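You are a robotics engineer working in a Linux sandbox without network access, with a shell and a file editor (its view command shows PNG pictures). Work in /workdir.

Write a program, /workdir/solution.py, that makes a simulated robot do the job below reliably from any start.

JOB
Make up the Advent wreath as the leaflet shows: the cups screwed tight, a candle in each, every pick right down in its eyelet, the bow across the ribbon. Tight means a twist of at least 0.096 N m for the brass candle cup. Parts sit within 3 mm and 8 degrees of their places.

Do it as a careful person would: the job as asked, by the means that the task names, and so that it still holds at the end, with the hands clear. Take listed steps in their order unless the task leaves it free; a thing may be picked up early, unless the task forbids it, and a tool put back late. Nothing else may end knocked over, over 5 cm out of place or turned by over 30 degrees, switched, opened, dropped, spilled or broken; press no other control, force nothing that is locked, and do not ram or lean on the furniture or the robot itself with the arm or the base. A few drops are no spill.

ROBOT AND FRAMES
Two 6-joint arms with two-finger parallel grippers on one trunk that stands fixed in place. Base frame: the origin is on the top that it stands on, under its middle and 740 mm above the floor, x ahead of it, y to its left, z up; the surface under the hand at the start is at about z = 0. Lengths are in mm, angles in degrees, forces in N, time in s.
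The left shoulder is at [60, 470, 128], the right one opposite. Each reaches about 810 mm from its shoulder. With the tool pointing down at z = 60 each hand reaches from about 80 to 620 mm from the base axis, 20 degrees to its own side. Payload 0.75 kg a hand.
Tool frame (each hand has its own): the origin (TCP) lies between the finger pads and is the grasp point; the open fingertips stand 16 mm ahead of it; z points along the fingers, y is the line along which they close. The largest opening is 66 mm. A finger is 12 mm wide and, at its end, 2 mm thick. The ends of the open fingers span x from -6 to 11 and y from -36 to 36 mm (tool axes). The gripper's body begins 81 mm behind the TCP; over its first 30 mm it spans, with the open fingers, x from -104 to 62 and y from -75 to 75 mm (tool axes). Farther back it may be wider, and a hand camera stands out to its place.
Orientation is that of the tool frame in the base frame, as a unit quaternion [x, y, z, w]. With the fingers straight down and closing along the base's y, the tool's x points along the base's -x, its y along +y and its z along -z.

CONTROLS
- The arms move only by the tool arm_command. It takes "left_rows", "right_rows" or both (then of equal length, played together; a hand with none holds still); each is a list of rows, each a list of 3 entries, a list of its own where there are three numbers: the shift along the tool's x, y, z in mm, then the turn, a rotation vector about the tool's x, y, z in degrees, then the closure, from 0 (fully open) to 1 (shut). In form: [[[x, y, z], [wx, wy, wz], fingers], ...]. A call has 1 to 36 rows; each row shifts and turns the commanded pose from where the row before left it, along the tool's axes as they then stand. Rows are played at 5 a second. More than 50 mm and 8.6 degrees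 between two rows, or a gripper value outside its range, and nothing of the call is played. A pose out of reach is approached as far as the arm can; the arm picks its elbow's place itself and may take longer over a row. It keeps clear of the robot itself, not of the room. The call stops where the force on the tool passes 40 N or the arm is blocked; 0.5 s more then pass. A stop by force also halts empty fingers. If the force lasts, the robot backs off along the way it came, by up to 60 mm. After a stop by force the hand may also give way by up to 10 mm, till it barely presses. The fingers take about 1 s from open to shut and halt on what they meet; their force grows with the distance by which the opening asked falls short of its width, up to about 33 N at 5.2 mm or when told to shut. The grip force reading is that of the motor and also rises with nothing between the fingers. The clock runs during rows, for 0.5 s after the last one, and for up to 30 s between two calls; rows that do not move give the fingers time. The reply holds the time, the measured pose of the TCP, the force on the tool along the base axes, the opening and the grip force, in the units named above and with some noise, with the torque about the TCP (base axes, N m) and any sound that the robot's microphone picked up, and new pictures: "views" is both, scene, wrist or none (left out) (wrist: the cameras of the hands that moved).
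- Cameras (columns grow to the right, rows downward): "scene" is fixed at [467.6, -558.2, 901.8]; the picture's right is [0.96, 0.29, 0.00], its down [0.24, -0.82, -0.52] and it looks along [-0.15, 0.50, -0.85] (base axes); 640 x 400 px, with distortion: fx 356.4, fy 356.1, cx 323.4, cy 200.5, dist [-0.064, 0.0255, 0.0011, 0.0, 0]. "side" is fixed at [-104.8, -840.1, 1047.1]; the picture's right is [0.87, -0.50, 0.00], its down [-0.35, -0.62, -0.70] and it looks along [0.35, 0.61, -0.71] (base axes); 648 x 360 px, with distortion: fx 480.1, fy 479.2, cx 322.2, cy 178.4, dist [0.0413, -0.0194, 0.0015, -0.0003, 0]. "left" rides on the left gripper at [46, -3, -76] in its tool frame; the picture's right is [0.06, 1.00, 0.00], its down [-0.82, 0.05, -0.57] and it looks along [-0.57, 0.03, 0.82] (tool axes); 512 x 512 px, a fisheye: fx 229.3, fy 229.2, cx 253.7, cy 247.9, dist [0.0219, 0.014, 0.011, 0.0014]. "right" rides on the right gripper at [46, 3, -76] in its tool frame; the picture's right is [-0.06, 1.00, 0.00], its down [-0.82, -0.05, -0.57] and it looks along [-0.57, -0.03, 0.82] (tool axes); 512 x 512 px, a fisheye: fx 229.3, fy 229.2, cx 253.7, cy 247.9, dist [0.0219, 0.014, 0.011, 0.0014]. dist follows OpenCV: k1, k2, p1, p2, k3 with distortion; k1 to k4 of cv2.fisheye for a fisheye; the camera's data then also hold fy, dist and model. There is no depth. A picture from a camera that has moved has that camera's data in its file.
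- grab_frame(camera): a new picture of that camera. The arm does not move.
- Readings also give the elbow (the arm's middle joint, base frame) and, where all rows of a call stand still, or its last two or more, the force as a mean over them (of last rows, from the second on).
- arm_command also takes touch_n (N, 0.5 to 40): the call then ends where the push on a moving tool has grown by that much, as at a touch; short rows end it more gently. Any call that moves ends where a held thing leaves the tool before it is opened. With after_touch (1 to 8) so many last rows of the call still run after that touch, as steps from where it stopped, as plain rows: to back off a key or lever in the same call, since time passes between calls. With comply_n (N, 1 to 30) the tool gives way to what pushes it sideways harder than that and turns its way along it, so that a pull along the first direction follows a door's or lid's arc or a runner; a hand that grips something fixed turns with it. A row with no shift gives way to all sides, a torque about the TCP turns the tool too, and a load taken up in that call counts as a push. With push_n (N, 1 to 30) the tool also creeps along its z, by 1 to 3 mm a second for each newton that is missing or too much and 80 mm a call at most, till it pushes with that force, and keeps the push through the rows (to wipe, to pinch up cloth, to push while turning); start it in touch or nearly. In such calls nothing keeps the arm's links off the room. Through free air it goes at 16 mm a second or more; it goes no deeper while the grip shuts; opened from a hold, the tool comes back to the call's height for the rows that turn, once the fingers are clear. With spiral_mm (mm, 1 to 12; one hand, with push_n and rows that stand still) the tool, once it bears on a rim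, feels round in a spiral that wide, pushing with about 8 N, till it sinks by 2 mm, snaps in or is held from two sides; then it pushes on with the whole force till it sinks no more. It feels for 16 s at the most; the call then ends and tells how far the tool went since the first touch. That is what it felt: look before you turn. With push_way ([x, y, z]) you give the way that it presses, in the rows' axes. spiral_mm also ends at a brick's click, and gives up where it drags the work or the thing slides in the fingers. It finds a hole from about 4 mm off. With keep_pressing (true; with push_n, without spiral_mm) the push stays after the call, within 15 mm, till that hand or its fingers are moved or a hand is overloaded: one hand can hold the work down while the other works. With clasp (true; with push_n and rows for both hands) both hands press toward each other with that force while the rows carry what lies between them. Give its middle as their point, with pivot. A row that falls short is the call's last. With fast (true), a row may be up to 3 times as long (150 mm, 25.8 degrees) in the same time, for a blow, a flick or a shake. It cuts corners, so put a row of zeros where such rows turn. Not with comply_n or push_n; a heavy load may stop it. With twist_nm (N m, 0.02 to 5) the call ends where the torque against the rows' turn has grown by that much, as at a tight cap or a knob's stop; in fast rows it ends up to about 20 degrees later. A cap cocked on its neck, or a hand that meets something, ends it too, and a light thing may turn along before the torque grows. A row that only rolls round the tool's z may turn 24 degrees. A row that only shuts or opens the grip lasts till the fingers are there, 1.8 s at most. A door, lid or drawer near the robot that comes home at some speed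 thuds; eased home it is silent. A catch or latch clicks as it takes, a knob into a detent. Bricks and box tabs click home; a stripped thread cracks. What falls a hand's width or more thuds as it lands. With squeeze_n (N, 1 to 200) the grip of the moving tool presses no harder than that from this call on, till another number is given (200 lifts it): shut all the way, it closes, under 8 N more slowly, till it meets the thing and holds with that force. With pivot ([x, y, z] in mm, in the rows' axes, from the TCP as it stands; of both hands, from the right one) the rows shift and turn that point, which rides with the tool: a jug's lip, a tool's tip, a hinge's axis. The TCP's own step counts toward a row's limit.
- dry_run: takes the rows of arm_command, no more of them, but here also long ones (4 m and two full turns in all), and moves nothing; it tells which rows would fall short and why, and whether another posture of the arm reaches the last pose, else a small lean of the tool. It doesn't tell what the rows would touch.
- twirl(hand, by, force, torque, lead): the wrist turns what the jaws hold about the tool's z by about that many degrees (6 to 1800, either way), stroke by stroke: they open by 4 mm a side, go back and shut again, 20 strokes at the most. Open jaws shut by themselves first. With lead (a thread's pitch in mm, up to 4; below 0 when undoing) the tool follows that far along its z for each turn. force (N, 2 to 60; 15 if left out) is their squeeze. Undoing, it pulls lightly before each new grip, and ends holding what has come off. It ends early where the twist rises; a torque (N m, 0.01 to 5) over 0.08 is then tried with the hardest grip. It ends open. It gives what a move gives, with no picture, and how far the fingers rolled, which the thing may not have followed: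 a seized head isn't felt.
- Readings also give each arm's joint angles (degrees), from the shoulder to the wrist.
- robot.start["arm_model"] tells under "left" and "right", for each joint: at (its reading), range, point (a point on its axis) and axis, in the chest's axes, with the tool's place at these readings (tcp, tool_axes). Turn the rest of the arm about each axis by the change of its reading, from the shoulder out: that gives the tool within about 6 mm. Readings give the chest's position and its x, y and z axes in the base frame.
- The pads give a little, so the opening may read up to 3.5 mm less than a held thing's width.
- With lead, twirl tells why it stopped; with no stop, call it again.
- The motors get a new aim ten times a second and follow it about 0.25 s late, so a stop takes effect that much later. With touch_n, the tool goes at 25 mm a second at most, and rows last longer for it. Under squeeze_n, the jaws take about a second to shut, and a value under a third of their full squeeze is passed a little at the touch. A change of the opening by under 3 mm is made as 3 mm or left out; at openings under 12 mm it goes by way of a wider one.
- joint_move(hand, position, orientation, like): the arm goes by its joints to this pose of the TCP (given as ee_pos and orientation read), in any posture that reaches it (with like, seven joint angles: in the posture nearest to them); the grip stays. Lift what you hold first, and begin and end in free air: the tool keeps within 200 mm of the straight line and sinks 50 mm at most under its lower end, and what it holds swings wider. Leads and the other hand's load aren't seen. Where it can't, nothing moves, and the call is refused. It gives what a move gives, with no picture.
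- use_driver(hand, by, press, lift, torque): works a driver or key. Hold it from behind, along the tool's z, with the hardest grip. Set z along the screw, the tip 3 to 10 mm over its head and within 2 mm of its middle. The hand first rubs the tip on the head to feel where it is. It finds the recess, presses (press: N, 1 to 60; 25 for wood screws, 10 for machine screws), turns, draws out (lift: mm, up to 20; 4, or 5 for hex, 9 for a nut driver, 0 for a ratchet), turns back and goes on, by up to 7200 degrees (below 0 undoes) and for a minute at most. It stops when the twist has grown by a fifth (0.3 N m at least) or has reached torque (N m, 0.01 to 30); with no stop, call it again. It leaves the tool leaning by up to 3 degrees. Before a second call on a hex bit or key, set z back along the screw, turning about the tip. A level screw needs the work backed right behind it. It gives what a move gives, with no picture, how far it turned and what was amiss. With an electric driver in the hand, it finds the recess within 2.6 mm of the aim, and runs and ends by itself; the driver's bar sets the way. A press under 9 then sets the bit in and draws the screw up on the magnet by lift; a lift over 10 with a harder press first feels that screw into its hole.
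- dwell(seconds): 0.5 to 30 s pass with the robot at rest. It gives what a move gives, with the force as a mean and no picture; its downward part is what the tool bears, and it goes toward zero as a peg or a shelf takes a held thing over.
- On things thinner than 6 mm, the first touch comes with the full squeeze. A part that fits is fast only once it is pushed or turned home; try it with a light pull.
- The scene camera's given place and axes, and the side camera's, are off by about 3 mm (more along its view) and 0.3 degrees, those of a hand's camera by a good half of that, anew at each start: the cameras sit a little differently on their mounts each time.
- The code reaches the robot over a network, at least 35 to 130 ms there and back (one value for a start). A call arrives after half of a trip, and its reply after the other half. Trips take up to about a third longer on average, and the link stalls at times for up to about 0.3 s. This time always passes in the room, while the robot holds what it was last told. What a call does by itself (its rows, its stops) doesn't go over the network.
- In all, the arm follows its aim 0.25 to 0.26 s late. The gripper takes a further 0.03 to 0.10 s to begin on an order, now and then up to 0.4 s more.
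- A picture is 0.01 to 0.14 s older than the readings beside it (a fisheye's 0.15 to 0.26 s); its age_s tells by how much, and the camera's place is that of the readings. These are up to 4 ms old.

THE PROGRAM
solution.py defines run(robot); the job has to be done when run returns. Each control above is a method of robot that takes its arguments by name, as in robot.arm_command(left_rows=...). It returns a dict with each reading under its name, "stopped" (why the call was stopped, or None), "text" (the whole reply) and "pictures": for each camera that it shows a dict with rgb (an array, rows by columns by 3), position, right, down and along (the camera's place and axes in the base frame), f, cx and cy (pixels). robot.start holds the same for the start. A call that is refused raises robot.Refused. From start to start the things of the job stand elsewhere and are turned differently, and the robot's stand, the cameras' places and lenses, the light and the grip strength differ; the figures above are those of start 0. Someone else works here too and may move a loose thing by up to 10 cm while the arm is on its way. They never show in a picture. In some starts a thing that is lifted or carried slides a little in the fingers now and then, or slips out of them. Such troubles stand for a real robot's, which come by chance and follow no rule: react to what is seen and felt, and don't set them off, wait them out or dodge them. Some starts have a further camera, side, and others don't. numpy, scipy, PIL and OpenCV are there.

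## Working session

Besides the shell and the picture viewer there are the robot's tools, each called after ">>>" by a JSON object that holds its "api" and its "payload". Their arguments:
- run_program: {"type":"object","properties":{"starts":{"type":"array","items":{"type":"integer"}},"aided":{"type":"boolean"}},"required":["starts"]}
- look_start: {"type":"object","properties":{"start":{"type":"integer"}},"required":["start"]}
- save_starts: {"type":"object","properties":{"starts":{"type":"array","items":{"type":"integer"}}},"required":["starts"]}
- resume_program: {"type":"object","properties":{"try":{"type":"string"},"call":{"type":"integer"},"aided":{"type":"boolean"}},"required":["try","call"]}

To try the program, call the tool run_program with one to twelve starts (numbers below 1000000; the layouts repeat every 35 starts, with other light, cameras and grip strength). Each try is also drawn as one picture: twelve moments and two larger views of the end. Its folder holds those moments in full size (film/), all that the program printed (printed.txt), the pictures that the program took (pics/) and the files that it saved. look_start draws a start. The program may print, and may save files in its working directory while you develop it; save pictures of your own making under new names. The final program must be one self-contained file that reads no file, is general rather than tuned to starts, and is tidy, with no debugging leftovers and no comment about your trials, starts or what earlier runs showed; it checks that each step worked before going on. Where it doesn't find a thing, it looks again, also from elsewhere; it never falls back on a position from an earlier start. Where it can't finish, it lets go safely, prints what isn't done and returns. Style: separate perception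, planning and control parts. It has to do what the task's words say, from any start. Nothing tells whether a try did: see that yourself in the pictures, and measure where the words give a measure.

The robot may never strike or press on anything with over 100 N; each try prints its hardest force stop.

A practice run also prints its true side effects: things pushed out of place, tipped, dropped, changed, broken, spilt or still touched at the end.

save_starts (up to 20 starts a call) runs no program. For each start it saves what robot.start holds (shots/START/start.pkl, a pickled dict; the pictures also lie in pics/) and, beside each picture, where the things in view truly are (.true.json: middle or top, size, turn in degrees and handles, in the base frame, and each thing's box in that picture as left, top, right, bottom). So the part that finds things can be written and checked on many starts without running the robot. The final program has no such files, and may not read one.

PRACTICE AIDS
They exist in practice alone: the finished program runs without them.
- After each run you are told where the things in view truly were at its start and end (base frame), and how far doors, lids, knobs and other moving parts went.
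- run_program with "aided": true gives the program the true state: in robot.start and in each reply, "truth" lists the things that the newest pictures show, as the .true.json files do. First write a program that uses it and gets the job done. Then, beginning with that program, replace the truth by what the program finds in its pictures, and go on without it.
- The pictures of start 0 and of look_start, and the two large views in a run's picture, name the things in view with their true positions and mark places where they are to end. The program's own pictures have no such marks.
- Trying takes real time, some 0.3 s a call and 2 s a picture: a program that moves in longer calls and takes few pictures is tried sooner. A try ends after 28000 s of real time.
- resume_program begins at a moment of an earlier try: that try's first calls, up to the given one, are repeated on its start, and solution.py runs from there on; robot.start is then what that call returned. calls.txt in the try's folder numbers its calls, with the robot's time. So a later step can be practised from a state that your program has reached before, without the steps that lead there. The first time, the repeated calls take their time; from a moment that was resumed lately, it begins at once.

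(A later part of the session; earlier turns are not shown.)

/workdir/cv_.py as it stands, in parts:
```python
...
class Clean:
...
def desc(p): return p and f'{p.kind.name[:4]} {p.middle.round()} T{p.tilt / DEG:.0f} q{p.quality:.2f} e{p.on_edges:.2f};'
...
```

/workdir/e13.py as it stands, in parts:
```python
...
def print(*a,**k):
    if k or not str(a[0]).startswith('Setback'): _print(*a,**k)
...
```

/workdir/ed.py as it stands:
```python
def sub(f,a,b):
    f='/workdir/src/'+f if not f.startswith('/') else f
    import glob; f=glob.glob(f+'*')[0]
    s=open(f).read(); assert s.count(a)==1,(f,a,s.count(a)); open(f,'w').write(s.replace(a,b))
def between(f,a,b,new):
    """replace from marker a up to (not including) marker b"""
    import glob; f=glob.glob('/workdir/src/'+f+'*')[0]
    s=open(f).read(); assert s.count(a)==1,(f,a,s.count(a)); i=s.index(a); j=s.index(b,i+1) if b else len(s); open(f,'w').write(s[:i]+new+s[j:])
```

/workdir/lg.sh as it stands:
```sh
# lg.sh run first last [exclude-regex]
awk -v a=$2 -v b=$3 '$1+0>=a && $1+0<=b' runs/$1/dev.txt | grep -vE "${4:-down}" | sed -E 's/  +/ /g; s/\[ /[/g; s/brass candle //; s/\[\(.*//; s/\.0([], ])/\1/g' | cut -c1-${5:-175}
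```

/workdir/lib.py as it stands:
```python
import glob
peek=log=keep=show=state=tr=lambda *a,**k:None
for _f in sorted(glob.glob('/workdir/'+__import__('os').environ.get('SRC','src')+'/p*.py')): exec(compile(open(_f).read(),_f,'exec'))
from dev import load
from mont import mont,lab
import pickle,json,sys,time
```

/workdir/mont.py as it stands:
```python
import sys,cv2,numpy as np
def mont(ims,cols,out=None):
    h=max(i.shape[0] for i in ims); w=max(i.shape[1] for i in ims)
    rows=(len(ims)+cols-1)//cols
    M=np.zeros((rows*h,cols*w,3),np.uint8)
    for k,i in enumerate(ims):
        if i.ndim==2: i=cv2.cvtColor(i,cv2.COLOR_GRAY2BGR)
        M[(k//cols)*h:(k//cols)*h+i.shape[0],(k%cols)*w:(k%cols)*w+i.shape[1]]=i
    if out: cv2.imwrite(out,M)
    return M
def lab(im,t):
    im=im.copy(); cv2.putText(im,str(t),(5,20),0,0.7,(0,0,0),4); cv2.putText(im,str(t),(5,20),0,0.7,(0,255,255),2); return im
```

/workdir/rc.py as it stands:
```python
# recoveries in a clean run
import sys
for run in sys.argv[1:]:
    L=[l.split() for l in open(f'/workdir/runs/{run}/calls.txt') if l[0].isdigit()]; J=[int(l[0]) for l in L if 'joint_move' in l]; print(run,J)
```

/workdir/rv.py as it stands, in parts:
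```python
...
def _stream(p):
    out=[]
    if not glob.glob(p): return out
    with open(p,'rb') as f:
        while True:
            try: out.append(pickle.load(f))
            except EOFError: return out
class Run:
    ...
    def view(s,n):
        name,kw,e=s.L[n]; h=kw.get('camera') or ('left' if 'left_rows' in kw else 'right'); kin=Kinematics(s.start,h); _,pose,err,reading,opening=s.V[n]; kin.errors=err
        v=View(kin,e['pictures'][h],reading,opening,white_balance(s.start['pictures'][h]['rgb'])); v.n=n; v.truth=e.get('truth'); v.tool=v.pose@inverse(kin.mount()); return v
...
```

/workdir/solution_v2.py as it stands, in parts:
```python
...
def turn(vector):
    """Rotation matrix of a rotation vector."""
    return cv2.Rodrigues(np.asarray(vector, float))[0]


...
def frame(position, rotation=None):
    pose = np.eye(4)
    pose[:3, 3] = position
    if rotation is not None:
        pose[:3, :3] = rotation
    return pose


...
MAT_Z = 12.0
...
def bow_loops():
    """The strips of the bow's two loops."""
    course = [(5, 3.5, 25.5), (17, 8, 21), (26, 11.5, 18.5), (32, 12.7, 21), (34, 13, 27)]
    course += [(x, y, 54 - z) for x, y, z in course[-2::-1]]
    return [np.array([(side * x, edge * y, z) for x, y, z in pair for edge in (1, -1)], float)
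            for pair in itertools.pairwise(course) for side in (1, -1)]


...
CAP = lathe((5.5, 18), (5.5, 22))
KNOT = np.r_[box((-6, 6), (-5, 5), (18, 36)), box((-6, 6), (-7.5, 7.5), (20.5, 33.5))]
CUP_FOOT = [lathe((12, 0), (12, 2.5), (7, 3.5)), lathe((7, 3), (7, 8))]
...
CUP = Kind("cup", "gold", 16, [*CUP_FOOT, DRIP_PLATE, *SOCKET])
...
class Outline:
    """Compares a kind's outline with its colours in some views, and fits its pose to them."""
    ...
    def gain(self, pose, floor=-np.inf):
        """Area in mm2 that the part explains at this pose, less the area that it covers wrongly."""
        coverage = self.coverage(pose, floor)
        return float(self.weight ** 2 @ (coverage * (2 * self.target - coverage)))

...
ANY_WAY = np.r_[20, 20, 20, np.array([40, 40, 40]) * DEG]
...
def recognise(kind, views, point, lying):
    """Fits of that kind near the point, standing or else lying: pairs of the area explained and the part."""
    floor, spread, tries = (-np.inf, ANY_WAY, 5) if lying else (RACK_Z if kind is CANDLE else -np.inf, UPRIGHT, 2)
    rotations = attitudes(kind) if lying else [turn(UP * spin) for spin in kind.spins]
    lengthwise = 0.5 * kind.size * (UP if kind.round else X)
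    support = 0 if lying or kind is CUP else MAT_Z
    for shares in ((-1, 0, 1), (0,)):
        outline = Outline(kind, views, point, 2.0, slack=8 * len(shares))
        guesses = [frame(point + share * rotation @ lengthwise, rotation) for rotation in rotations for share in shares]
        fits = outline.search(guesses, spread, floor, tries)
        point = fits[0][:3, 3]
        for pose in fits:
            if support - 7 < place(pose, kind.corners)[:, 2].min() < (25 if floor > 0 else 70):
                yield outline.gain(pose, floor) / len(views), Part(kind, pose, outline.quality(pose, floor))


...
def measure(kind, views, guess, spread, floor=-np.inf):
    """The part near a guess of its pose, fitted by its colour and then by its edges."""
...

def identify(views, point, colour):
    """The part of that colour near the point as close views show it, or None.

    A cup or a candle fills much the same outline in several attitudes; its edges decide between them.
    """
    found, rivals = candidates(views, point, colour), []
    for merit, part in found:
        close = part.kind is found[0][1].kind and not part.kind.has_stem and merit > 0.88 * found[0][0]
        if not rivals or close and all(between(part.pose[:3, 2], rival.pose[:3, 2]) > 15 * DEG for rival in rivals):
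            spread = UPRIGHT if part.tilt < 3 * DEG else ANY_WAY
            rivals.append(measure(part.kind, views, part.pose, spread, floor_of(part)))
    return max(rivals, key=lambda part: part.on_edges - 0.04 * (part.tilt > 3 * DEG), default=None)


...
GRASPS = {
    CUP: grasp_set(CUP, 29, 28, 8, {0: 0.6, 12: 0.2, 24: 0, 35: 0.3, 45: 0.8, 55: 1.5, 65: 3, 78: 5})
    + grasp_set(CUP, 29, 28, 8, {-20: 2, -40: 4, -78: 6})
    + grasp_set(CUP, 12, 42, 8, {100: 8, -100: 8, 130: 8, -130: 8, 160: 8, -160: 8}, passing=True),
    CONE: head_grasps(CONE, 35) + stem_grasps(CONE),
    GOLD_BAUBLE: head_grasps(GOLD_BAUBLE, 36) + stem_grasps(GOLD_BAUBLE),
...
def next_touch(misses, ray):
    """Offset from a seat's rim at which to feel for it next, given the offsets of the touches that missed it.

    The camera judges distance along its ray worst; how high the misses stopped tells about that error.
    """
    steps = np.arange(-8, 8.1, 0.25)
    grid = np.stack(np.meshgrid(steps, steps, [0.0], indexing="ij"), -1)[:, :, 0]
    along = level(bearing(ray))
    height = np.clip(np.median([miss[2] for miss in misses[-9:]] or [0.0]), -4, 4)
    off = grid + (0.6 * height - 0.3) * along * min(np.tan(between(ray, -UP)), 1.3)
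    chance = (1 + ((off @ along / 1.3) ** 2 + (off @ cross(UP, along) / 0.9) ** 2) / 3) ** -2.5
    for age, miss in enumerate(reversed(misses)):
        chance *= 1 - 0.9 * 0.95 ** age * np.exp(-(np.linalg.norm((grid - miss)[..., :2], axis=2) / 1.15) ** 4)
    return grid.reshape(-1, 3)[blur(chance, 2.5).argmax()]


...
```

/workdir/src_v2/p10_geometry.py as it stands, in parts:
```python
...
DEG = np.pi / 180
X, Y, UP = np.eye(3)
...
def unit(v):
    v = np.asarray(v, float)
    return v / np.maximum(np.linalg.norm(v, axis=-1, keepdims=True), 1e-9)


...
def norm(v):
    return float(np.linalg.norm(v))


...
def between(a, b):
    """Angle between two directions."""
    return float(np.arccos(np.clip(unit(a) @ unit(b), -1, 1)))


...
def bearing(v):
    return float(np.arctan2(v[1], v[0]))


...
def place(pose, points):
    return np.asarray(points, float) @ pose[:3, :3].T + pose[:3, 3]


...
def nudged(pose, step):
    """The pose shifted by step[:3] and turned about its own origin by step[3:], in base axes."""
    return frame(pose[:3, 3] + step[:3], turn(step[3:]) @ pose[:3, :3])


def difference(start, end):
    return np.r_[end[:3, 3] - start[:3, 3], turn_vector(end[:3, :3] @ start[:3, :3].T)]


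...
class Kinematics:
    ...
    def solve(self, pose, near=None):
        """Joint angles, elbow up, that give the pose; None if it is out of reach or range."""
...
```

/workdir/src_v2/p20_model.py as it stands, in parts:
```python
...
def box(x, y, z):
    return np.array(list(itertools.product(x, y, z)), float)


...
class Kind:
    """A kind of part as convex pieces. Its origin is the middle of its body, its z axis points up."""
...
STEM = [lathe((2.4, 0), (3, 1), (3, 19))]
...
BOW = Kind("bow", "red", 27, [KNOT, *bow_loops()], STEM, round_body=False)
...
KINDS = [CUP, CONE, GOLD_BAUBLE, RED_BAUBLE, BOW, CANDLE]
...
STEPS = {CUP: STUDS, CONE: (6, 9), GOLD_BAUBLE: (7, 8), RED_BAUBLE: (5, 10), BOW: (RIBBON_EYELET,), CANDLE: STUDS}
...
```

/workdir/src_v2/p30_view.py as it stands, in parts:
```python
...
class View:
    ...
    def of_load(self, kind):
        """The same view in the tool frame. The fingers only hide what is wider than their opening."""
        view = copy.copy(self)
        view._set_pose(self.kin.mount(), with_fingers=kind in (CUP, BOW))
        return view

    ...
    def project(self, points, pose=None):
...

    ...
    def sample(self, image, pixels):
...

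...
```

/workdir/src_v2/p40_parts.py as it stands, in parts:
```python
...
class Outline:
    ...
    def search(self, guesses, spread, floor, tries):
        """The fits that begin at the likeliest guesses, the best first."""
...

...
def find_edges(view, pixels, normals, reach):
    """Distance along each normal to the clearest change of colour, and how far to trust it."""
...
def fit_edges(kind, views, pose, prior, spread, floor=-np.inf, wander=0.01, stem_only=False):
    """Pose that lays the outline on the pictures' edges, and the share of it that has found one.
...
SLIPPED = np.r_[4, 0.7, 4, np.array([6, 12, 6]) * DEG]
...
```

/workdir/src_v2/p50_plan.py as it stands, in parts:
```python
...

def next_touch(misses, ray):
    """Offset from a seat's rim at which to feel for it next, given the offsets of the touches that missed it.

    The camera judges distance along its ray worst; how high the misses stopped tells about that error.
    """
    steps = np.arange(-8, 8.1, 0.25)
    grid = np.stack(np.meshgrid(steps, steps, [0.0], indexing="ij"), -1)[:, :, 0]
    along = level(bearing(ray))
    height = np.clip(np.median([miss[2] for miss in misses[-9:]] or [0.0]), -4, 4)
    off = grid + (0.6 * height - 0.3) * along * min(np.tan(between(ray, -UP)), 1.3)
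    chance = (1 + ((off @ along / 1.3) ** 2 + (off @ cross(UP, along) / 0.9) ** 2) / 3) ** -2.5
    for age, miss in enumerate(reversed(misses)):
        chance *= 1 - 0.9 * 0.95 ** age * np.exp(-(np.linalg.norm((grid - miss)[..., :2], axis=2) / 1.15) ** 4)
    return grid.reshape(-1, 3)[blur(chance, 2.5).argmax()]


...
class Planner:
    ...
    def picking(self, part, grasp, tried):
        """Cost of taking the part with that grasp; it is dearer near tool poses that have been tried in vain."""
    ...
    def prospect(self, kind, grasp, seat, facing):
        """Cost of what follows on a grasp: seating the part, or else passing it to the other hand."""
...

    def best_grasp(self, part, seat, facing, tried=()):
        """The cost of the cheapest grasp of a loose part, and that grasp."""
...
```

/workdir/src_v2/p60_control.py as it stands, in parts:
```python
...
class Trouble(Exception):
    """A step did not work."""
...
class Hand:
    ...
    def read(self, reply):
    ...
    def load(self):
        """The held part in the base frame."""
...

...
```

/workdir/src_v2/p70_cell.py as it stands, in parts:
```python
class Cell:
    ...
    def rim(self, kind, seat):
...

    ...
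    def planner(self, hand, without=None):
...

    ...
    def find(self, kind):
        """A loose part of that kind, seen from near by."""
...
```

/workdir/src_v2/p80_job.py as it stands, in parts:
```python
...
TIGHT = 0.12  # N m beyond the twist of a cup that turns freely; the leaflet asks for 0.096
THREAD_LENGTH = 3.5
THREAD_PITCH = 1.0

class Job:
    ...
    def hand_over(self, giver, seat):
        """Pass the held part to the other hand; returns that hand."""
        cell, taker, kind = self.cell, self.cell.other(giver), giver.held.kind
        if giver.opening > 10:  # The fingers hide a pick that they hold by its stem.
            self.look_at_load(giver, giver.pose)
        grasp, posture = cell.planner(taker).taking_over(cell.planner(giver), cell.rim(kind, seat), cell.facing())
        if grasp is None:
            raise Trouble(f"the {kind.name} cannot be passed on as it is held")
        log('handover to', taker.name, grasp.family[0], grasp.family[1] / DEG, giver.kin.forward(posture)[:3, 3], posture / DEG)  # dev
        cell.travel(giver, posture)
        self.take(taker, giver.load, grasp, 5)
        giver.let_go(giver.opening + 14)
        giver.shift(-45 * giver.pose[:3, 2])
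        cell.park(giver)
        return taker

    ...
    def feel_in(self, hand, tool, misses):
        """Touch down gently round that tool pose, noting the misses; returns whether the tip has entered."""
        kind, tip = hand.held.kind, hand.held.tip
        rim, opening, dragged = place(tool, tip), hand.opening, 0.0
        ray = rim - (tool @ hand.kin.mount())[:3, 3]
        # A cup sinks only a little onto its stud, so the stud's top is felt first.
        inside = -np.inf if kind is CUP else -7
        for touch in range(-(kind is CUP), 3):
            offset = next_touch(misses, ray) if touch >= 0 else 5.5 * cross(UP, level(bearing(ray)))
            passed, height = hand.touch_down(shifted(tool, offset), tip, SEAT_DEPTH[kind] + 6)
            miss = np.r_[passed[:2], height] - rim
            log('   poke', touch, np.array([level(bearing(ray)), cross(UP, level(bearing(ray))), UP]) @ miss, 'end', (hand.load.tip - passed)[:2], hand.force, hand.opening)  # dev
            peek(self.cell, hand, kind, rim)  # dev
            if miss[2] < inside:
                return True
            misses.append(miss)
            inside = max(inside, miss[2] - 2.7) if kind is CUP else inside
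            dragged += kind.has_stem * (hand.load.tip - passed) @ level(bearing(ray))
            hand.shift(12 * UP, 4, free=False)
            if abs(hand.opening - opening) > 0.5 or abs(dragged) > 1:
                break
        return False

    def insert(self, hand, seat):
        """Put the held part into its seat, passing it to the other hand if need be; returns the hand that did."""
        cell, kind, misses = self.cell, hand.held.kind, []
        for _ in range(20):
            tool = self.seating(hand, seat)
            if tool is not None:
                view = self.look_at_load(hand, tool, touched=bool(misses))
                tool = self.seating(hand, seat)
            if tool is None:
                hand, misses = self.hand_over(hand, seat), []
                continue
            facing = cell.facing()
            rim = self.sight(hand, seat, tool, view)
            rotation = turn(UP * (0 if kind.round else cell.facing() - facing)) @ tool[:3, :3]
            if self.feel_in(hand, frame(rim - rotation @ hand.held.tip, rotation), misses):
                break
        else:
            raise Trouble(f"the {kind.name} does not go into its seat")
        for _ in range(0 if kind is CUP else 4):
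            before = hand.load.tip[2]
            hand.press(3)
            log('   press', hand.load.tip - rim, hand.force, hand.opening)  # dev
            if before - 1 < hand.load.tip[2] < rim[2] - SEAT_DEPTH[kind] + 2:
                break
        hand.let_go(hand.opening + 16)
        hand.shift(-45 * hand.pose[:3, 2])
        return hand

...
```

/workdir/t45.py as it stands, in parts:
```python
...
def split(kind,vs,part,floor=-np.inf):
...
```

```bash
cd /workdir && cat > t74.py <<'E'
import glob,re,numpy as np
FIN={'pine':57,'gold':52,'red':52,'stiff':44}; rows=[]; seqs=[]
for f in sorted(glob.glob('runs/*/dev.txt')):
    if int(f.split('/')[1][:3])<12: continue
    L=open(f).read().split('\n'); kind=None; seq=[]
    for i,l in enumerate(L):
        if '=====' in l or ' grasp ' in l:
            if seq: seqs.append((f.split('/')[1],kind,seq))
            seq=[]
            if '=====' in l: kind=l.split('=====')[1].split()[0]
        m=re.search(r'poke (-?\d+) \[([^\]]*)\]',l)
        if m and kind not in ('cup',):
            v=np.array(m.group(2).split(),float); t=re.search(r'TRUE (\w+).*?\[([^\]]*)\] yaw \S+ tilt (\d+)',L[i+1]) if 'TRUE' in L[i+1] else None
            tz=float(t.group(2).split(',')[2])-FIN[t.group(1)]-16.5 if t and t.group(1) in FIN else None
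            seq.append((v[2],tz))
    if seq: seqs.append((f.split('/')[1],kind,seq))
for kinds in (('pine',),('gold','red'),('bow',None),('candle',)):
    S=[s for s in seqs if s[1] in kinds]; H=np.array([h for s in S for h,_ in s[2]])
    print(kinds,len(S),'est',dict(zip(*[x.tolist() for x in np.unique(np.round(H).astype(int),return_counts=True)])))
    T=np.array([t for s in S for _,t in s[2] if t is not None])
    if len(T): print('    true',dict(zip(*[x.tolist() for x in np.unique(T,return_counts=True)])))
for r,k,s in seqs:
    h=[x for x,_ in s]; m=[x for x in h if x>-7]
    if len(m)>1 and max(m)-min(m)>3.5 or any(-10<x<-4.5 for x in h): print(r,k,' '.join('%.0f'%x+('(%.0f)'%t if t is not None else '') for x,t in s[:16]))
E
python t74.py
```

```text
('pine',) 71 est {-26: 1, -20: 5, -19: 4, -18: 12, -17: 23, -16: 20, -15: 4, -6: 1, -5: 1, -4: 7, -3: 21, -2: 26, -1: 18, 0: 22, 1: 6, 2: 14, 4: 4, 5: 2, 7: 2}
    true {-16.5: 65, -15.5: 2, -14.5: 1, -12.5: 1, -4.5: 2, -3.5: 1, -2.5: 4, -1.5: 13, -0.5: 28, 0.5: 20, 1.5: 47, 5.5: 3, 6.5: 3, 7.5: 1, 9.5: 1, 11.5: 1}
('gold', 'red') 129 est {-20: 4, -19: 6, -18: 12, -17: 29, -16: 57, -15: 12, -14: 2, -13: 2, -9: 1, -7: 1, -6: 2, -5: 2, -4: 6, -3: 11, -2: 29, -1: 35, 0: 76, 1: 22, 2: 9, 3: 1, 4: 1}
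    true {-16.5: 117, -15.5: 1, -14.5: 2, -13.5: 2, -12.5: 1, -9.5: 1, -6.5: 1, -5.5: 1, -3.5: 2, -2.5: 3, -1.5: 70, -0.5: 72, 0.5: 36, 1.5: 8, 2.5: 1, 3.5: 1, 5.5: 1}
('bow', None) 31 est {-20: 1, -18: 2, -17: 3, -16: 3, -15: 5, -14: 6, -13: 4, -12: 3, -10: 3, -7: 1, -6: 3, -5: 1, -4: 1, -3: 2, -2: 4, -1: 2, 0: 4, 1: 4, 2: 5, 3: 4, 4: 5}
    true {-16.5: 16, -15.5: 2, -14.5: 4, -13.5: 2, -12.5: 1, -11.5: 1, -9.5: 3, -8.5: 2, -7.5: 1, -6.5: 2, -0.5: 10, 0.5: 12, 1.5: 9, 2.5: 1}
('candle',) 111 est {-26: 1, -20: 1, -19: 25, -18: 55, -17: 17, -16: 8, -14: 1, -13: 2, -10: 1, -2: 6, -1: 5, 0: 4, 1: 4, 2: 3, 3: 1, 4: 4, 5: 1, 12: 1, 13: 1, 15: 2, 16: 4, 17: 2, 31: 1}
022_start0 pine 5(6) 4(6) -1(0) -0(0) -1(0) -0(0) -1(0) -1(0) -2(-0) -2(-0) -2(-0) 7(8) -0(2) -0(2) -3(-2) 4(6)
022_start0 candle 5 12 -14
022_start0 candle 16 13 15 15 16 17 16 17 16 31 -26
022_start12 pine -1(0) 5(6) -0(0) -2(2) -2(0) -2(0) -3(0) -3(0) -4(-0) -4(-2) -1(0) -18(-16)
022_start16 red -1(-0) -2(-2) 4(6) -18(-16)
022_start2 pine -3(2) -2(2) -2(2) -2(2) -2(2) -3(0) -4(0) -6(-0) -18(-16)
022_start2 gold -1(-2) -1(-0) 1(0) -1(-2) -9(-10)
022_start2 gold -2(2) -2(0) -2(0) -2(0) -2(0) -3(0) -3(0) -4(0) -5(-0) -7(-2)
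022_start2 bow -7(-6) -1(0) -1(-0) -17(-16)
022_start23 pine 4(6) 4(6) 7(10) -0(2) -18(-16)
022_start7 bow -5(-6) -13(-14)
022_start7 candle 4 0 -0 -2 4 -1 -17
022_start8 pine -5(-4) -17(-14)
022_start8 gold -1(-2) -2(-0) -2(-0) -0(0) 2(2) -0(0) -2(0) -2(0) -3(-0) -4(-2)
022_start8 gold 0(0) -0(2) -1(0) 0(0) 0(0) -0(0) -0(0) -1(0) -2(0) -2(-0) -2(-0) -3(-0) -4(-2) -5(-2) -6(-2)
022_start8 gold -4(2) -6(-0) -20(-16)
024_start93 red 1(-0) 2(2) -4(-6) -4(-6) 2(-0) 1(-2) 3(2) -16(-16)
028_start174 bow -10(-10)
038_start228 None 3(0) 3(0) 4(0) 2(-0) 4(0) -6(-10) 3(0) 4(0) 4(2) -6(-8) 2(-0) -6(-8) 3(-0) 4(0)
```

```bash
cd /workdir && cat rv.py | cut -c1-220 | head -24; sed -n 1,75p src/p30_view.py
```

```text
# rebuild the views and fits of a run
from lib import *
import glob
def _stream(p):
    out=[]
    if not glob.glob(p): return out
    with open(p,'rb') as f:
        while True:
            try: out.append(pickle.load(f))
            except EOFError: return out
class Run:
    def __init__(s,run):
        s.run=run
        s.L={n:(name,kw,e) for n,name,kw,e in load(run)}; d=sorted(glob.glob(f'/workdir/runs/{run}*'),key=len)[0]
        s.start=s.L[0][2]; s.V={v[0]:v for v in _stream(d+'/views.pkl')}; s.F=_stream(d+'/fits.pkl')
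        import os
        if os.path.exists(d+'/start.pkl'): s.start=pickle.load(open(d+'/start.pkl','rb'))
    def view(s,n):
        name,kw,e=s.L[n]; h=kw.get('camera') or ('left' if 'left_rows' in kw else 'right'); kin=Kinematics(s.start,h); _,pose,err,reading,opening=s.V[n]; kin.errors=err
        v=View(kin,e['pictures'][h],reading,opening,white_balance(s.start['pictures'][h]['rgb'])); v.n=n; v.truth=e.get('truth'); v.tool=v.pose@inverse(kin.mount()); return v
    def fit(s,n):
        for m,tag,name,pose,rim in s.F:
            if m==n: return Part([k for k in KINDS if k.name==name][0],pose),rim
def over(view,part,text='',half=None,floor=-np.inf):
# ======================================================================================
# Perception: pictures
# ======================================================================================

def ramp(values, middle, width):
    return np.clip((values - middle) / width, -1, 1)


def blur(image, sigma):
    return cv2.GaussianBlur(image, (0, 0), sigma)


def disc(radius):
    return cv2.getStructuringElement(cv2.MORPH_ELLIPSE, (2 * round(radius) + 1,) * 2)


class View:
    """A hand camera's picture with the arm's state at that moment."""

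    def __init__(self, kin, picture, reading, opening, balance):
        self.kin, self.reading, self.opening = kin, reading, opening
        self.torques = kin.weight_torques(reading)
        self.rgb = blur(picture["rgb"].astype(np.float32), 0.7) * balance
        self.update()

    def camera(self, errors=None):
        return self.kin.forward(self.reading + self.kin.joint_errors(self.torques, errors)) @ self.kin.mount(errors)

    def update(self):
        """Take up the arm's latest calibration."""
        self._set_pose(self.camera(), with_fingers=True)

    def _set_pose(self, pose, with_fingers):
        self.pose, self.maps = pose, {}
        self.seen = np.zeros(self.rgb.shape[:2], np.float32)
        cv2.circle(self.seen, np.int32(self.kin.lens.centre), 250, 1, -1)
        self.seen[410:] = 0
        if with_fingers:
            self.hide_fingers(pose @ inverse(self.kin.mount()), self.opening)

    def of_load(self, kind):
        """The same view in the tool frame. The fingers only hide what is wider than their opening."""
        view = copy.copy(self)
        view._set_pose(self.kin.mount(), with_fingers=kind in (CUP, BOW))
        return view

    def hide_fingers(self, tool, opening):
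        for body, side in itertools.product(FINGER, (1, -1)):
            points = np.concatenate([np.linspace(a, b, 4) for a, b in itertools.combinations(body, 2)])
            self._hide_hull(np.int32(np.round(self.project(place(tool, (points + Y * opening / 2) * (1, side, 1))))))

    def hide(self, part):
        pixels = np.int32(np.round(self.project(place(part.pose, part.kind.corners))))
        for piece, _ in part.kind.pieces:
            self._hide_hull(pixels[piece])

    def _hide_hull(self, pixels):
        hull = cv2.convexHull(pixels)
        cv2.fillConvexPoly(self.seen, hull, 0)
        cv2.polylines(self.seen, [hull], True, 0, 5)

    def project(self, points, pose=None):
        pose = self.pose if pose is None else pose
        return self.kin.lens.pixels((np.asarray(points) - pose[:3, 3]) @ pose[:3, :3])

    def rays(self, pixels):
        return self.kin.lens.rays(pixels) @ self.pose[:3, :3].T

    def on_plane(self, pixels, z):
        rays = self.rays(pixels)
        return self.pose[:3, 3] + rays * ((z - self.pose[2, 3]) / np.minimum(rays[..., 2:], -1e-3))

    def evidence(self, surface):
        """For each pixel, from -1 to 1, how much it looks like that surface; 0 where hidden. The last two are kept."""
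        if surface not in self.maps:
```

```bash
cd /workdir && cat > t75.py <<'E'
from rv import *
import os
D=[]
for d in sorted(glob.glob('runs/*/fits.pkl')):
    run=d.split('/')[1]
    if int(run[:3])<22: continue
    F=[f for f in __import__('rv')._stream(d) if f[2]=='bow' and f[1] in('held','hover','examine','done')]
    if not F: continue
    try: R=Run(run)
    except Exception as e: print(run,e); continue
    if 'arm_model' not in R.start or run.startswith('038'): R.start=pickle.load(open('shots/%s/start.pkl'%run.split('start')[1],'rb'))
    cnt={}
    for n,tag,_,pose,_ in F:
        cnt[tag]=cnt.get(tag,0)+1
        if cnt[tag]>(3 if tag=='examine' else 2): continue
        try: v=R.view(n)
        except Exception as e: continue
        T=[t for t in v.truth or [] if 'bow' in t['name']]; tool=v.tool
        if tag=='held': v=v.of_load(BOW)
        v.truth=None; D.append((run,n,tag,v,pose,tool,T[0] if T else None))
pickle.dump(D,open('cache/bow.pkl','wb')); print(len(D),{t:sum(d[2]==t for d in D) for t in('held','hover','examine','done')})
E
python t75.py
cat > t76.py <<'E'
from lib import *
import lib
np.set_printoptions(precision=2,suppress=True,linewidth=200)
D=pickle.load(open('cache/bow.pkl','rb'))
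XS=(5,17,26,32)
A0=np.array([3.5,8,11.5,12.7, 1.5,6,8.5,6, 6,5,9,7.5,6.5, 0.])
def make(a):
    z0=27+a[13]
    course=[(x,y,z0-h) for x,y,h in zip(XS,a[:4],a[4:8])]+[(34,13,z0)]; course+=[(x,y,2*z0-z) for x,y,z in course[-2::-1]]
    loops=[np.array([(s*x,e*y,z) for x,y,z in p for e in(1,-1)],float) for p in itertools.pairwise(course) for s in(1,-1)]
    knot=np.r_[box((-a[8],a[8]),(-a[9],a[9]),(27-a[10],27+a[10])),box((-a[8],a[8]),(-a[11],a[11]),(27-a[12],27+a[12]))]
    return Kind('bow','red',27,[knot,*loops],STEM,round_body=False)
def pts(view,kind,pose):
    pixels=np.float32(view.project(place(pose,kind.corners))); covered=np.zeros_like(view.seen); W,N=[],[]
    for piece,_ in kind.pieces:
        hull=piece.start+cv2.convexHull(pixels[piece],returnPoints=False)[:,0]; cv2.fillConvexPoly(covered,np.int32(pixels[hull]*16),1,cv2.LINE_8,4)
        hull=np.r_[hull,hull[0]]; sides=np.diff(pixels[hull],axis=0); way=np.r_[0,np.cumsum(np.linalg.norm(sides,axis=1))]; stops=np.arange(.5,way[-1],1.5)
        i=np.searchsorted(way,stops)-1; f=(stops-way[i])/(way[i+1]-way[i]); w=np.zeros((len(i),len(pixels))); w[np.arange(len(i)),hull[i]]+=1-f; w[np.arange(len(i)),hull[i+1]]+=f
        W.append(w); N.append(unit(sides[i][:,::-1]*(1,-1)))
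    W,N=np.concatenate(W),np.concatenate(N); P=W@kind.corners
    free=view.sample(view.seen-covered,(view.project(place(pose,P))+2*N)[None])[0]>.7
    return W[free],N[free]
if __name__=='__main__':
    a=A0.copy(); U=[d for d in D if norm(d[3].pose[:3,3]-d[4][:3,3])<165]; poses=[d[4] for d in U]; print(len(U))
    for reach in (4,4,3,3,3,2,2,2,2):
        K=make(a); dK=[(make(a+.1*e).corners-K.corners) for e in np.eye(len(a))]; H=np.eye(len(a))*3; g=(A0-a)*3; st=[]; sh=[]
        for d,pose in zip(U,poses):
            v=d[3]; W,N=pts(v,K,pose); P=W@K.corners
            if d[2]!='held': m=P[:,2]>-12; W,N,P=W[m],N[m],P[m]
            px=v.project(place(pose,P)); o,t=find_edges(v,px,N,reach)
            Js=np.column_stack([((v.project(place(pose,P+W@k))-px)*N).sum(1)/.1 for k in dK]); Jp=np.column_stack([((v.project(place(nudged(pose,.01*e),P))-px)*N).sum(1)/.01 for e in np.eye(6)])
            w=t/(1+(o/(.15*reach**1.7+.3))**2); S=np.diag(1/np.r_[2,2,2,np.full(3,4*DEG)]**2)
            Hp=(Jp.T*w)@Jp+S; Hx=(Jp.T*w)@Js; gp=(Jp.T*w)@o+S@difference(pose,d[4]); Hi=np.linalg.inv(Hp)
            H+=(Js.T*w)@Js-Hx.T@Hi@Hx; g+=(Js.T*w)@o-Hx.T@Hi@gp; st.append((Hi,Hx,gp)); sh.append(w.mean())
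        da=np.linalg.solve(H,g); a+=da; poses=[nudged(p,Hi@(gp-Hx@da)) for p,(Hi,Hx,gp) in zip(poses,st)]
        print(reach,a,'%.3f'%np.mean(sh))
    pickle.dump(a,open('cache/bowshape.pkl','wb'))
E
python t76.py
```

```text
203 {'held': 37, 'hover': 39, 'examine': 96, 'done': 31}
151
4 [ 4.18  7.99 10.94 12.72  0.85  4.33  8.29  6.01  5.16  4.78  8.11  6.81  6.37  0.57] 0.687
4 [ 4.43  8.03 10.79 12.66 -0.48  3.65  8.25  6.1   4.82  4.69  7.7   6.6   6.02  0.84] 0.774
3 [ 4.51  8.06 10.76 12.64 -0.94  3.44  8.23  6.2   4.75  4.67  7.66  6.55  5.9   0.89] 0.750
3 [ 4.54  8.08 10.74 12.61 -1.15  3.33  8.22  6.29  4.71  4.72  7.61  6.53  5.76  0.9 ] 0.756
3 [ 4.54  8.08 10.72 12.59 -1.26  3.27  8.22  6.34  4.7   4.86  7.58  6.52  5.68  0.93] 0.757
2 [ 4.55  8.09 10.73 12.6  -1.29  3.27  8.21  6.37  4.7   4.88  7.6   6.54  5.56  0.88] 0.684
2 [ 4.54  8.09 10.73 12.6  -1.3   3.26  8.21  6.38  4.7   4.84  7.62  6.55  5.46  0.85] 0.686
2 [ 4.54  8.09 10.73 12.6  -1.31  3.25  8.21  6.4   4.69  4.8   7.65  6.56  5.42  0.82] 0.687
2 [ 4.54  8.09 10.73 12.6  -1.32  3.24  8.21  6.41  4.68  4.79  7.66  6.57  5.39  0.81] 0.688
```

```bash
cd /workdir && cat > t77.py <<'E'
from t76 import *
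from mont import *
a=pickle.load(open('cache/bowshape.pkl','rb'))
b=a.copy(); b[4]=0.3; b[13]=0
c=np.array([4.5,8.1,10.7,12.6, 0.5,3.3,8.2,6.4, 5,4.8,8,6.8,5.5, 0.8])
M={'old':A0,'fit':a,'flat':b,'round':c}; E={k:[] for k in M}; S={k:[] for k in M}; ims=[]
for run,n,tag,v,pose,tool,T in D:
    if tag!='held' or not T: continue
    out=[]
    for k,x in M.items():
        K=make(x); p=pose
        for _ in range(3): p,s=fit_edges(K,[v],p,p,SLIPPED)
        t=between((tool@p)[:3,2],UP)/DEG; E[k].append(t-T['tilt']); S[k].append(s); out.append('%s %.0f/%.0f'%(k,t,np.arctan2(p[0,2],-p[2,2])/DEG))
    if abs(E['old'][-1])>2.5 or abs(E['fit'][-1])>2.5: print(run,n,'true',T['tilt'],*out)
for k in M: print(k,len(E[k]),'rms %.2f'%np.sqrt(np.mean(np.square(E[k]))),'med %.2f'%np.median(np.abs(E[k])),'share %.2f'%np.mean(S[k]))
E
python t77.py
```

```text
022_start0 1553 true 1 old 8/12 fit 8/9 flat 8/9 round 8/9
022_start12 1410 true 0 old 10/3 fit 1/1 flat 1/1 round 1/1
022_start16 1217 true 6 old 9/11 fit 5/10 flat 3/9 round 5/11
022_start3 927 true 1 old 4/4 fit 2/0 flat 2/0 round 2/0
022_start7 1136 true 1 old 7/27 fit 4/24 flat 5/25 round 6/26
022_start8 1722 true 1 old 9/2 fit 3/-2 flat 2/-2 round 2/-2
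023_start68 413 true 1 old 4/33 fit 2/32 flat 2/32 round 3/32
024_start70 1864 true 1 old 7/13 fit 7/9 flat 7/9 round 7/9
024_start73 1056 true 1 old 4/3 fit 1/-0 flat 2/-0 round 1/-0
024_start73 1081 true 4 old 1/3 fit 3/-0 flat 3/-0 round 3/-0
024_start91 1319 true 4 old 1/2 fit 3/-1 flat 3/-1 round 4/-1
024_start92 1389 true 179 old 3/3 fit 1/-0 flat 1/-0 round 1/-0
025_start115 1083 true 1 old 4/4 fit 1/0 flat 1/0 round 1/0
025_start116 1279 true 1 old 4/3 fit 1/-0 flat 0/-0 round 0/-0
025_start120 1256 true 1 old 4/4 fit 1/0 flat 1/0 round 1/0
025_start128 1270 true 3 old 0/0 fit 3/-3 flat 3/-3 round 3/-3
025_start131 1184 true 2 old 10/2 fit 6/-1 flat 7/-1 round 7/-1
028_start160 1226 true 1 old 4/12 fit 5/10 flat 5/9 round 5/9
028_start164 1376 true 1 old 4/4 fit 1/0 flat 2/0 round 2/0
028_start174 1198 true 4 old 1/0 fit 3/-3 flat 3/-3 round 3/-3
038_start228 61 true 2 old 8/28 fit 5/25 flat 5/25 round 5/25
038_start228 91 true 6 old 1/27 fit 3/25 flat 3/25 round 3/26
old 37 rms 29.13 med 2.74 share 0.63
fit 37 rms 29.34 med 0.68 share 0.65
flat 37 rms 29.31 med 0.75 share 0.65
round 37 rms 29.31 med 0.70 share 0.65
```

```bash
cd /workdir && cat > up2.py <<'E'
from ed import *
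sub('p20','course = [(5, 3.5, 25.5), (17, 8, 21), (26, 11.5, 18.5), (32, 12.7, 21), (34, 13, 27)]','course = [(5, 4.5, 26.5), (17, 8.1, 23.7), (26, 10.7, 18.8), (32, 12.6, 20.6), (34, 13, 27)]')
sub('p20','KNOT = np.r_[box((-6, 6), (-5, 5), (18, 36)), box((-6, 6), (-7.5, 7.5), (20.5, 33.5))]','KNOT = np.r_[box((-5, 5), (-4.8, 4.8), (19, 35)), box((-5, 5), (-6.8, 6.8), (21.5, 32.5))]')
sub('p40','support = 0 if lying or kind is CUP else MAT_Z','support = 0 if lying or kind in (CUP, BOW) else MAT_Z')
sub('p40','''def identify(views, point, colour):''','''def right_way_up(bow, views):
    """The bow or its upturned twin: both fill the same outline but for the stem, so the stem alone decides."""
    outline = Outline(BOW, views, bow.middle, 1.0, 4)
    pose = max((bow.pose, bow.pose @ frame(0 * X, turn(np.pi * X))), key=outline.gain)
    log('   way up', outline.gain(bow.pose) - outline.gain(bow.pose @ frame(0 * X, turn(np.pi * X))))  # dev
    return bow if pose is bow.pose else measure(BOW, views, pose, ANY_WAY)


def identify(views, point, colour):''')
sub('p40','''    return max(rivals, key=lambda part: part.on_edges - 0.04 * (part.tilt > 3 * DEG), default=None)
''','''    best = max(rivals, key=lambda part: part.on_edges - 0.04 * (part.tilt > 3 * DEG), default=None)
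    return right_way_up(best, views) if best and best.kind is BOW else best
''')
sub('p50','0.95 ** age','0.99 ** age')
E
PYTHONPATH=. python up2.py && cat > t78.py <<'E'
from t70 import *
import lib
D=pickle.load(open('cache/bow.pkl','rb')); G={}
for run,n,tag,v,pose,tool,T in D:
    if tag=='examine': G.setdefault(run,[]).append((v,pose,T))
J=[(r,[x[0] for x in g],g[0][1][:3,3],next((x[2]['tilt'] for x in g if x[2]),None)) for r,g in G.items()]
s=Clean('036_start218')
for grp in ([1209,1211,1214],[1267,1269,1273],[1326,1328,1331],[1386,1388,1391],[1443,1446,1449],[1501,1504,1507],[1559,1561,1564]): J.append(('218',[s.view(n) for n in grp],np.array([128,-220,25.]),0))
def f(k):
    r,V,P,T=J[k]; M=[]; lib.log=lambda *a:M.append(round(a[1])); p=identify(V,P,'red')
    return f'{r[-8:]} true {T} got {p.kind.name[:3]} {p.tilt/DEG:.0f} m{M};'
from multiprocessing import Pool
with Pool(4) as P: print(*P.map(f,range(len(J))))
print(len(GRASPS[BOW]))
E
python t78.py; python -c "
import solution_v2 as s; print(len(s.GRASPS[s.BOW]))"; sh lg.sh 024_start92 1300 1420 | grep -E "bow|grasp|hand|TROU" | cut -c1-130 | head -20
```

```text
2_start0 true 0 got bow 0 m[230]; 2_start1 true 0 got bow 0 m[221]; _start12 true 0 got bow 0 m[201]; _start16 true 0 got red 0 m[]; 2_start2 true 0 got bow 0 m[179]; 2_start3 true 0 got bow 0 m[241]; 2_start7 true 0 got bow 0 m[223]; 2_start8 true 0 got bow 0 m[176]; _start41 true 95 got bow 95 m[285]; _start68 true 34 got bow 34 m[214]; start102 true 34 got bow 34 m[214]; _start70 true 0 got bow 0 m[260]; _start73 true 0 got bow 0 m[284]; _start75 true 54 got bow 54 m[230]; _start84 true 180 got bow 179 m[190]; _start91 true 14 got bow 15 m[161]; _start92 true 180 got bow 179 m[86]; _start93 true 90 got bow 89 m[264]; _start94 true 0 got bow 0 m[153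]; start114 true 90 got bow 89 m[297]; start115 true 0 got bow 0 m[238]; start116 true 0 got bow 0 m[111]; start120 true 0 got bow 0 m[194]; start127 true 180 got bow 179 m[124]; start128 true 90 got bow 90 m[273]; start130 true 0 got bow 0 m[261]; start131 true 0 got bow 0 m[277]; start132 true 0 got bow 0 m[205]; start160 true 0 got bow 0 m[206]; start164 true 0 got bow 0 m[187]; start174 true 180 got bow 179 m[138]; start228 true 0 got bow 0 m[288]; 218 true 0 got bow 0 m[196]; 218 true 0 got bow 0 m[194]; 218 true 0 got bow 0 m[201]; 218 true 0 got bow 0 m[278]; 218 true 0 got bow 0 m[285]; 218 true 0 got bow 0 m[190]; 218 true 0 got bow 0 m[196];
268
270
1328 2038 grasp right cost 0.9 0 25.0
1370 2101 ===== bow 4
1378 2126 examine bow [254.8 -160.5 18.6] T0 q0.85
1378 2126 TRUE stiff bow pick [250, -161, 30] yaw 170 tilt 180 [12, 48] 
1378 2126 grasp right cost 1.9 1 0.0
1381 2137 hover bow [254.3 -160.6 21.2] T1 q0.90
1389 2151 held bow [-0.8 0.1 11.2] T179 q0.58
1408 2170 TRUE stiff bow pick [259, 0, 62] yaw -92 tilt 180 [44, 80] 
1413 2176 done bow [262.1 0.4 54. ] T6 q0.65
1413 2176 TRUE stiff bow pick [259, 0, 62] yaw -92 tilt 180 [44, 80] 
```

```bash
cd /workdir && grep -A1 "examine bow" runs/022_start16/dev.txt | cut -c1-120 | head -5; cat > up3.py <<'E'
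from ed import *
sub('p50','''def next_touch(misses, ray):''','''def entry_height(misses):
    """Height from a seat's rim below which a stem or a candle is inside; the misses tell where the rim truly is."""
    return np.clip(np.median([miss[2] for miss in misses] or [0.0]) - 7, -7, -3.5)


def next_touch(misses, ray):''')
sub('p80','''        inside = -np.inf if kind is CUP else -7
''','''        inside = -np.inf if kind is CUP else entry_height(misses)
''')
sub('p80','''            inside = max(inside, miss[2] - 2.7) if kind is CUP else inside
''','''            inside = max(inside, miss[2] - 2.7) if kind is CUP else entry_height(misses)
            # A touch that went that deep was no miss after all.
            misses[:] = [miss for miss in misses if kind is CUP or miss[2] > inside]
''')
sub('p80','''        cell, kind, misses = self.cell, hand.held.kind, []
        for _ in range(20):
''','''        cell, kind, misses, passes = self.cell, hand.held.kind, [], 0
        for _ in range(20):
''')
sub('p80','''                hand, misses = self.hand_over(hand, seat), []
                continue
            facing = cell.facing()
''','''                if passes >= 2 and hand.opening > STEM_GRIP:
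                    raise Trouble(f"the {hand.name} hand cannot get the {kind.name} to its seat")
                hand, misses, passes = self.hand_over(hand, seat), [], passes + 1
                continue
            facing, passes = cell.facing(), 0
''')
sub('p80','''giver.opening > 10:''','''giver.opening > STEM_GRIP:''')
sub('p80','''THREAD_LENGTH = 3.5
''','''STEM_GRIP = 10  # an opening below this holds a pick by its stem
THREAD_LENGTH = 3.5
''')
E
PYTHONPATH=. python up3.py; cat simall.sh; sed -n '61,90p' sim.py | cut -c1-220; for f in runs/02[2-9]*/dev.txt; do awk '/=====| grasp /{if(n>2)print FILENAME,k,n; n=0} /=====/{k=$4} /handover to/{n++} /poke/{if(n>2)print FILENAME,k,n; n=0}' $f; done
cat > t79.py <<'E'
from t70 import *
s=Clean('036_start243'); c=s.c
V=[s.view(n) for n in (1209,1211,1215)]
p=identify(V,np.array([234,-290,30.]),'red'); print(desc(p),bearing(p.pose[:3,0])/DEG)
c.ring=np.array([277,1,c.ring[2]-4*DEG]); c.loose=[p]; c.mounted=[(k,x) for k in KINDS[:4] for x in STEPS[k]]; rim=c.rim(BOW,STEPS[BOW][0]); print(rim)
for h in c.hands:
  pl=c.planner(h,p)
  for g in GRASPS[BOW][:14]: print(round(g.family[1]/DEG),'%.1f %.1f'%(pl.prospect(BOW,g,rim,c.facing()),pl.picking(p,g,())),end=' | ')
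  cost,g=pl.best_grasp(p,rim,c.facing()); print('best',h.name,cost,g and g.family)
E
python t79.py
```

```text
1055 1752    examine bow [ 263.7 -321.2   57.7] T158 q0.30
1055 1752    TRUE stiff bow pick [233.0, -332.0, 30.0] yaw 56.0 tilt 0 [12.0, 48.0] [([365.0, -25.0, 32.0], -94.0)]
--
1206 2011    examine bow [ 223.5 -346.5   29.6] T28 q0.86
1206 2011    TRUE stiff bow pick [230.0, -345.0, 28.0] yaw 52.0 tilt 34 [-6.0, 62.0] [([365.0, -25.0, 32.0], -94.0)]
(timeout 570 python sim.py "range(0,18)" $1 > v/s1.txt 2>&1 &  timeout 570 python sim.py "range(18,35)" $1 > v/s2.txt 2>&1; wait); cat v/s1.txt v/s2.txt | cut -c1-230
if __name__=='__main__':
    VERB='v' in sys.argv
    for s in eval(sys.argv[1]):
        S.update(t=0,notes=[],flips=0); t0=time.time(); job=world(s,'lying' in sys.argv); ok='ok'
        for k,seat in job.to_do:
            S['step']=k.name[:4]+str(seat)
            try: job.do_step(k,seat)
            except Trouble as e:
                ok='FAIL'
                for h in job.cell.hands: h.held=None; h.grip(66); setq(h,h.rest_posture)
        print(s,ok,'sim %.0f cpu %.0f flips %d'%(S['t'],time.time()-t0,S['flips']),*['\n    '+n for n in dict.fromkeys(S['notes'])],flush=True)
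bow [ 236. -294.   34.] T34 q0.87 e0.48; 69.31708143584355
[283.8  95.8  42.5]
0 0.4 inf | 0 0.4 inf | 10 0.7 inf | 10 0.7 inf | -10 0.4 inf | -10 0.4 inf | 20 1.2 inf | 20 1.2 inf | -20 0.5 inf | -20 0.5 inf | 30 1.8 inf | 30 1.8 inf | -30 0.7 inf | -30 0.7 inf | best left inf None
0 25.0 12.6 | 0 25.0 inf | 10 25.0 25.1 | 10 25.0 13.7 | -10 25.0 0.6 | -10 25.0 inf | 20 25.0 inf | 20 25.0 3.9 | -20 25.0 0.2 | -20 25.0 inf | 30 25.0 inf | 30 25.0 1.9 | -30 25.0 0.1 | -30 25.0 inf | best right 25.896430913940858 (np.float64(1.0), -0.17453292519943295)
```

```bash
cd /workdir && sh simall.sh | grep -E "^[0-9]|TROUBLE|Error" | awk '/^[0-9]/{printf "%s:%s ", $1,$2; next} {print}' | cut -c1-600
```

```text
0:ok 1:ok 2:ok 3:ok 4:ok 5:ok 6:ok 7:ok 8:ok 9:ok 10:ok 11:ok 12:ok 13:ok 14:ok 15:ok 16:ok 17:ok 18:ok 19:ok 20:ok 21:ok 22:ok 23:ok 24:ok 25:ok 26:ok 27:ok 28:ok 29:ok 30:ok 31:ok 32:ok 33:ok 34:ok 
```

```bash
cd /workdir && for r in 036_start222 036_start214; do python rc.py $r; python - $r <<'E'
import sys,os
N=sorted((int(f.split('_')[0]),f.split('_')[1][0]) for f in os.listdir(f'runs/{sys.argv[1]}/pics') if f.endswith('t.json'))
s=''.join(h for _,h in N); i=s.find('l'*8+'r'*7,35); print(N[i-9:i+2])
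E
done
```

```text
036_start222 [1, 2, 952, 956, 1032, 1046, 1530, 1534]
[(535, 'r'), (558, 'r'), (578, 'r'), (597, 'r'), (616, 'r'), (636, 'r'), (662, 'l'), (664, 'l'), (667, 'l'), (670, 'l'), (681, 'l')]
036_start214 [1, 2, 611, 616, 1549, 1553]
[(524, 'l'), (527, 'l'), (559, 'l'), (590, 'l'), (622, 'l'), (647, 'l'), (649, 'l'), (651, 'l'), (655, 'l'), (671, 'l'), (673, 'l')]
```

```bash
cd /workdir && python - <<'E'
import os
for r,a,b in (('036_start222',940,1050),('036_start214',620,730)):
    print(r,*[f'{n}{h}' for n,h in sorted((int(f.split('_')[0]),f.split('_')[1][0]) for f in os.listdir(f'runs/{r}/pics') if f.endswith('t.json')) if a<=n<=b])
E
sh simall.sh lying | grep -E "^[0-9]|TROUBLE|Error" | awk '/^[0-9]/{printf "%s:%s ", $1,$2; next} {print}' | cut -c1-600
```

```text
036_start222 941r 943r 946r 956r 958r 992r 994r 996r 999r 1001r 1003r 1006r 1024l 1026l 1028l 1030l 1032l 1034l 1036l 1038l 1041r 1043r 1045r 1047r 1049r
036_start214 622l 647l 649l 651l 655l 671l 673l 675l 677l 679l 681l 683l 685l 688r 690r 693r 695r 697r 699r 701r 705l 707l 709l 712l 723l 725l
0:FAIL     gold7 TROUBLE neither hand can get at the gold bauble 
    gold8 TROUBLE neither hand can get at the gold bauble 
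    cand1 TROUBLE the seat for the candle is not to be seen
1:FAIL     bow4 TROUBLE the left hand cannot get the bow to its seat 
2:ok 3:ok     cup1 TROUBLE the seat for the cup is not to be seen
4:ok     cup1 TROUBLE the seat for the cup is not to be seen 
5:ok     cand0 TROUBLE the seat for the candle is not to be seen
6:ok     cand0 TROUBLE the seat for the candle is not to be seen
7:ok 8:FAIL     bow4 TROUBLE the left arm cannot reach that far 
    bow4 TROUBLE no bow is to be seen 
    cand0 TROUBLE the seat for the candle is not to be seen
9:ok     cand0 TROUBLE the seat for the candle is not to be seen
10:ok 11:ok 12:ok 13:ok 14:ok     bow4 TROUBLE the right hand cannot get the bow to its seat 
    cand0 TROUBLE the seat for the candle is not to be seen
15:ok     cand0 TROUBLE the seat for the candle is not to be seen
16:ok 17:ok 18:FAIL     cand0 TROUBLE the seat for the candle is not to be seen 
    cand0 TROUBLE neither hand can get at the candle 
    cand1 TROUBLE neither hand can get at the candle 
    cand2 TROUBLE neither hand can get at the candle 
    cand3 TROUBLE neither hand can get at the candle
19:ok     cand0 TROUBLE the seat for the candle is not to be seen
20:FAIL     gold8 TROUBLE neither hand can get at the gold bauble 
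21:ok     cand2 TROUBLE the seat for the candle is not to be seen
22:ok     cand0 TROUBLE the seat for the candle is not to be seen
23:FAIL     cand2 TROUBLE neither hand can get at the candle 
    cand3 TROUBLE neither hand can get at the candle
24:ok     cup1 TROUBLE the seat for the cup is not to be seen 
    cand0 TROUBLE the seat for the candle is not to be seen
25:ok     cand0 TROUBLE the seat for the candle is not to be seen
26:ok     cand3 TROUBLE the seat for the candle is not to be seen
27:ok 28:ok     cand2 TROUBLE the seat for the candle is not to be seen
29:ok     cand1 TROUBLE the seat for the candle is not to be seen
30:FAIL     cand0 TROUBLE the seat for the candle is not to be seen 
    cand0 TROUBLE neither hand can get at the candle 
    cand1 TROUBLE neither hand can get at the candle 
    cand2 TROUBLE neither hand can get at the candle 
    cand3 TROUBLE neither hand can get at the candle
31:ok 32:ok     cand2 TROUBLE the seat for the candle is not to be seen
33:ok     cup0 TROUBLE the seat for the cup is not to be seen 
34:ok 
```

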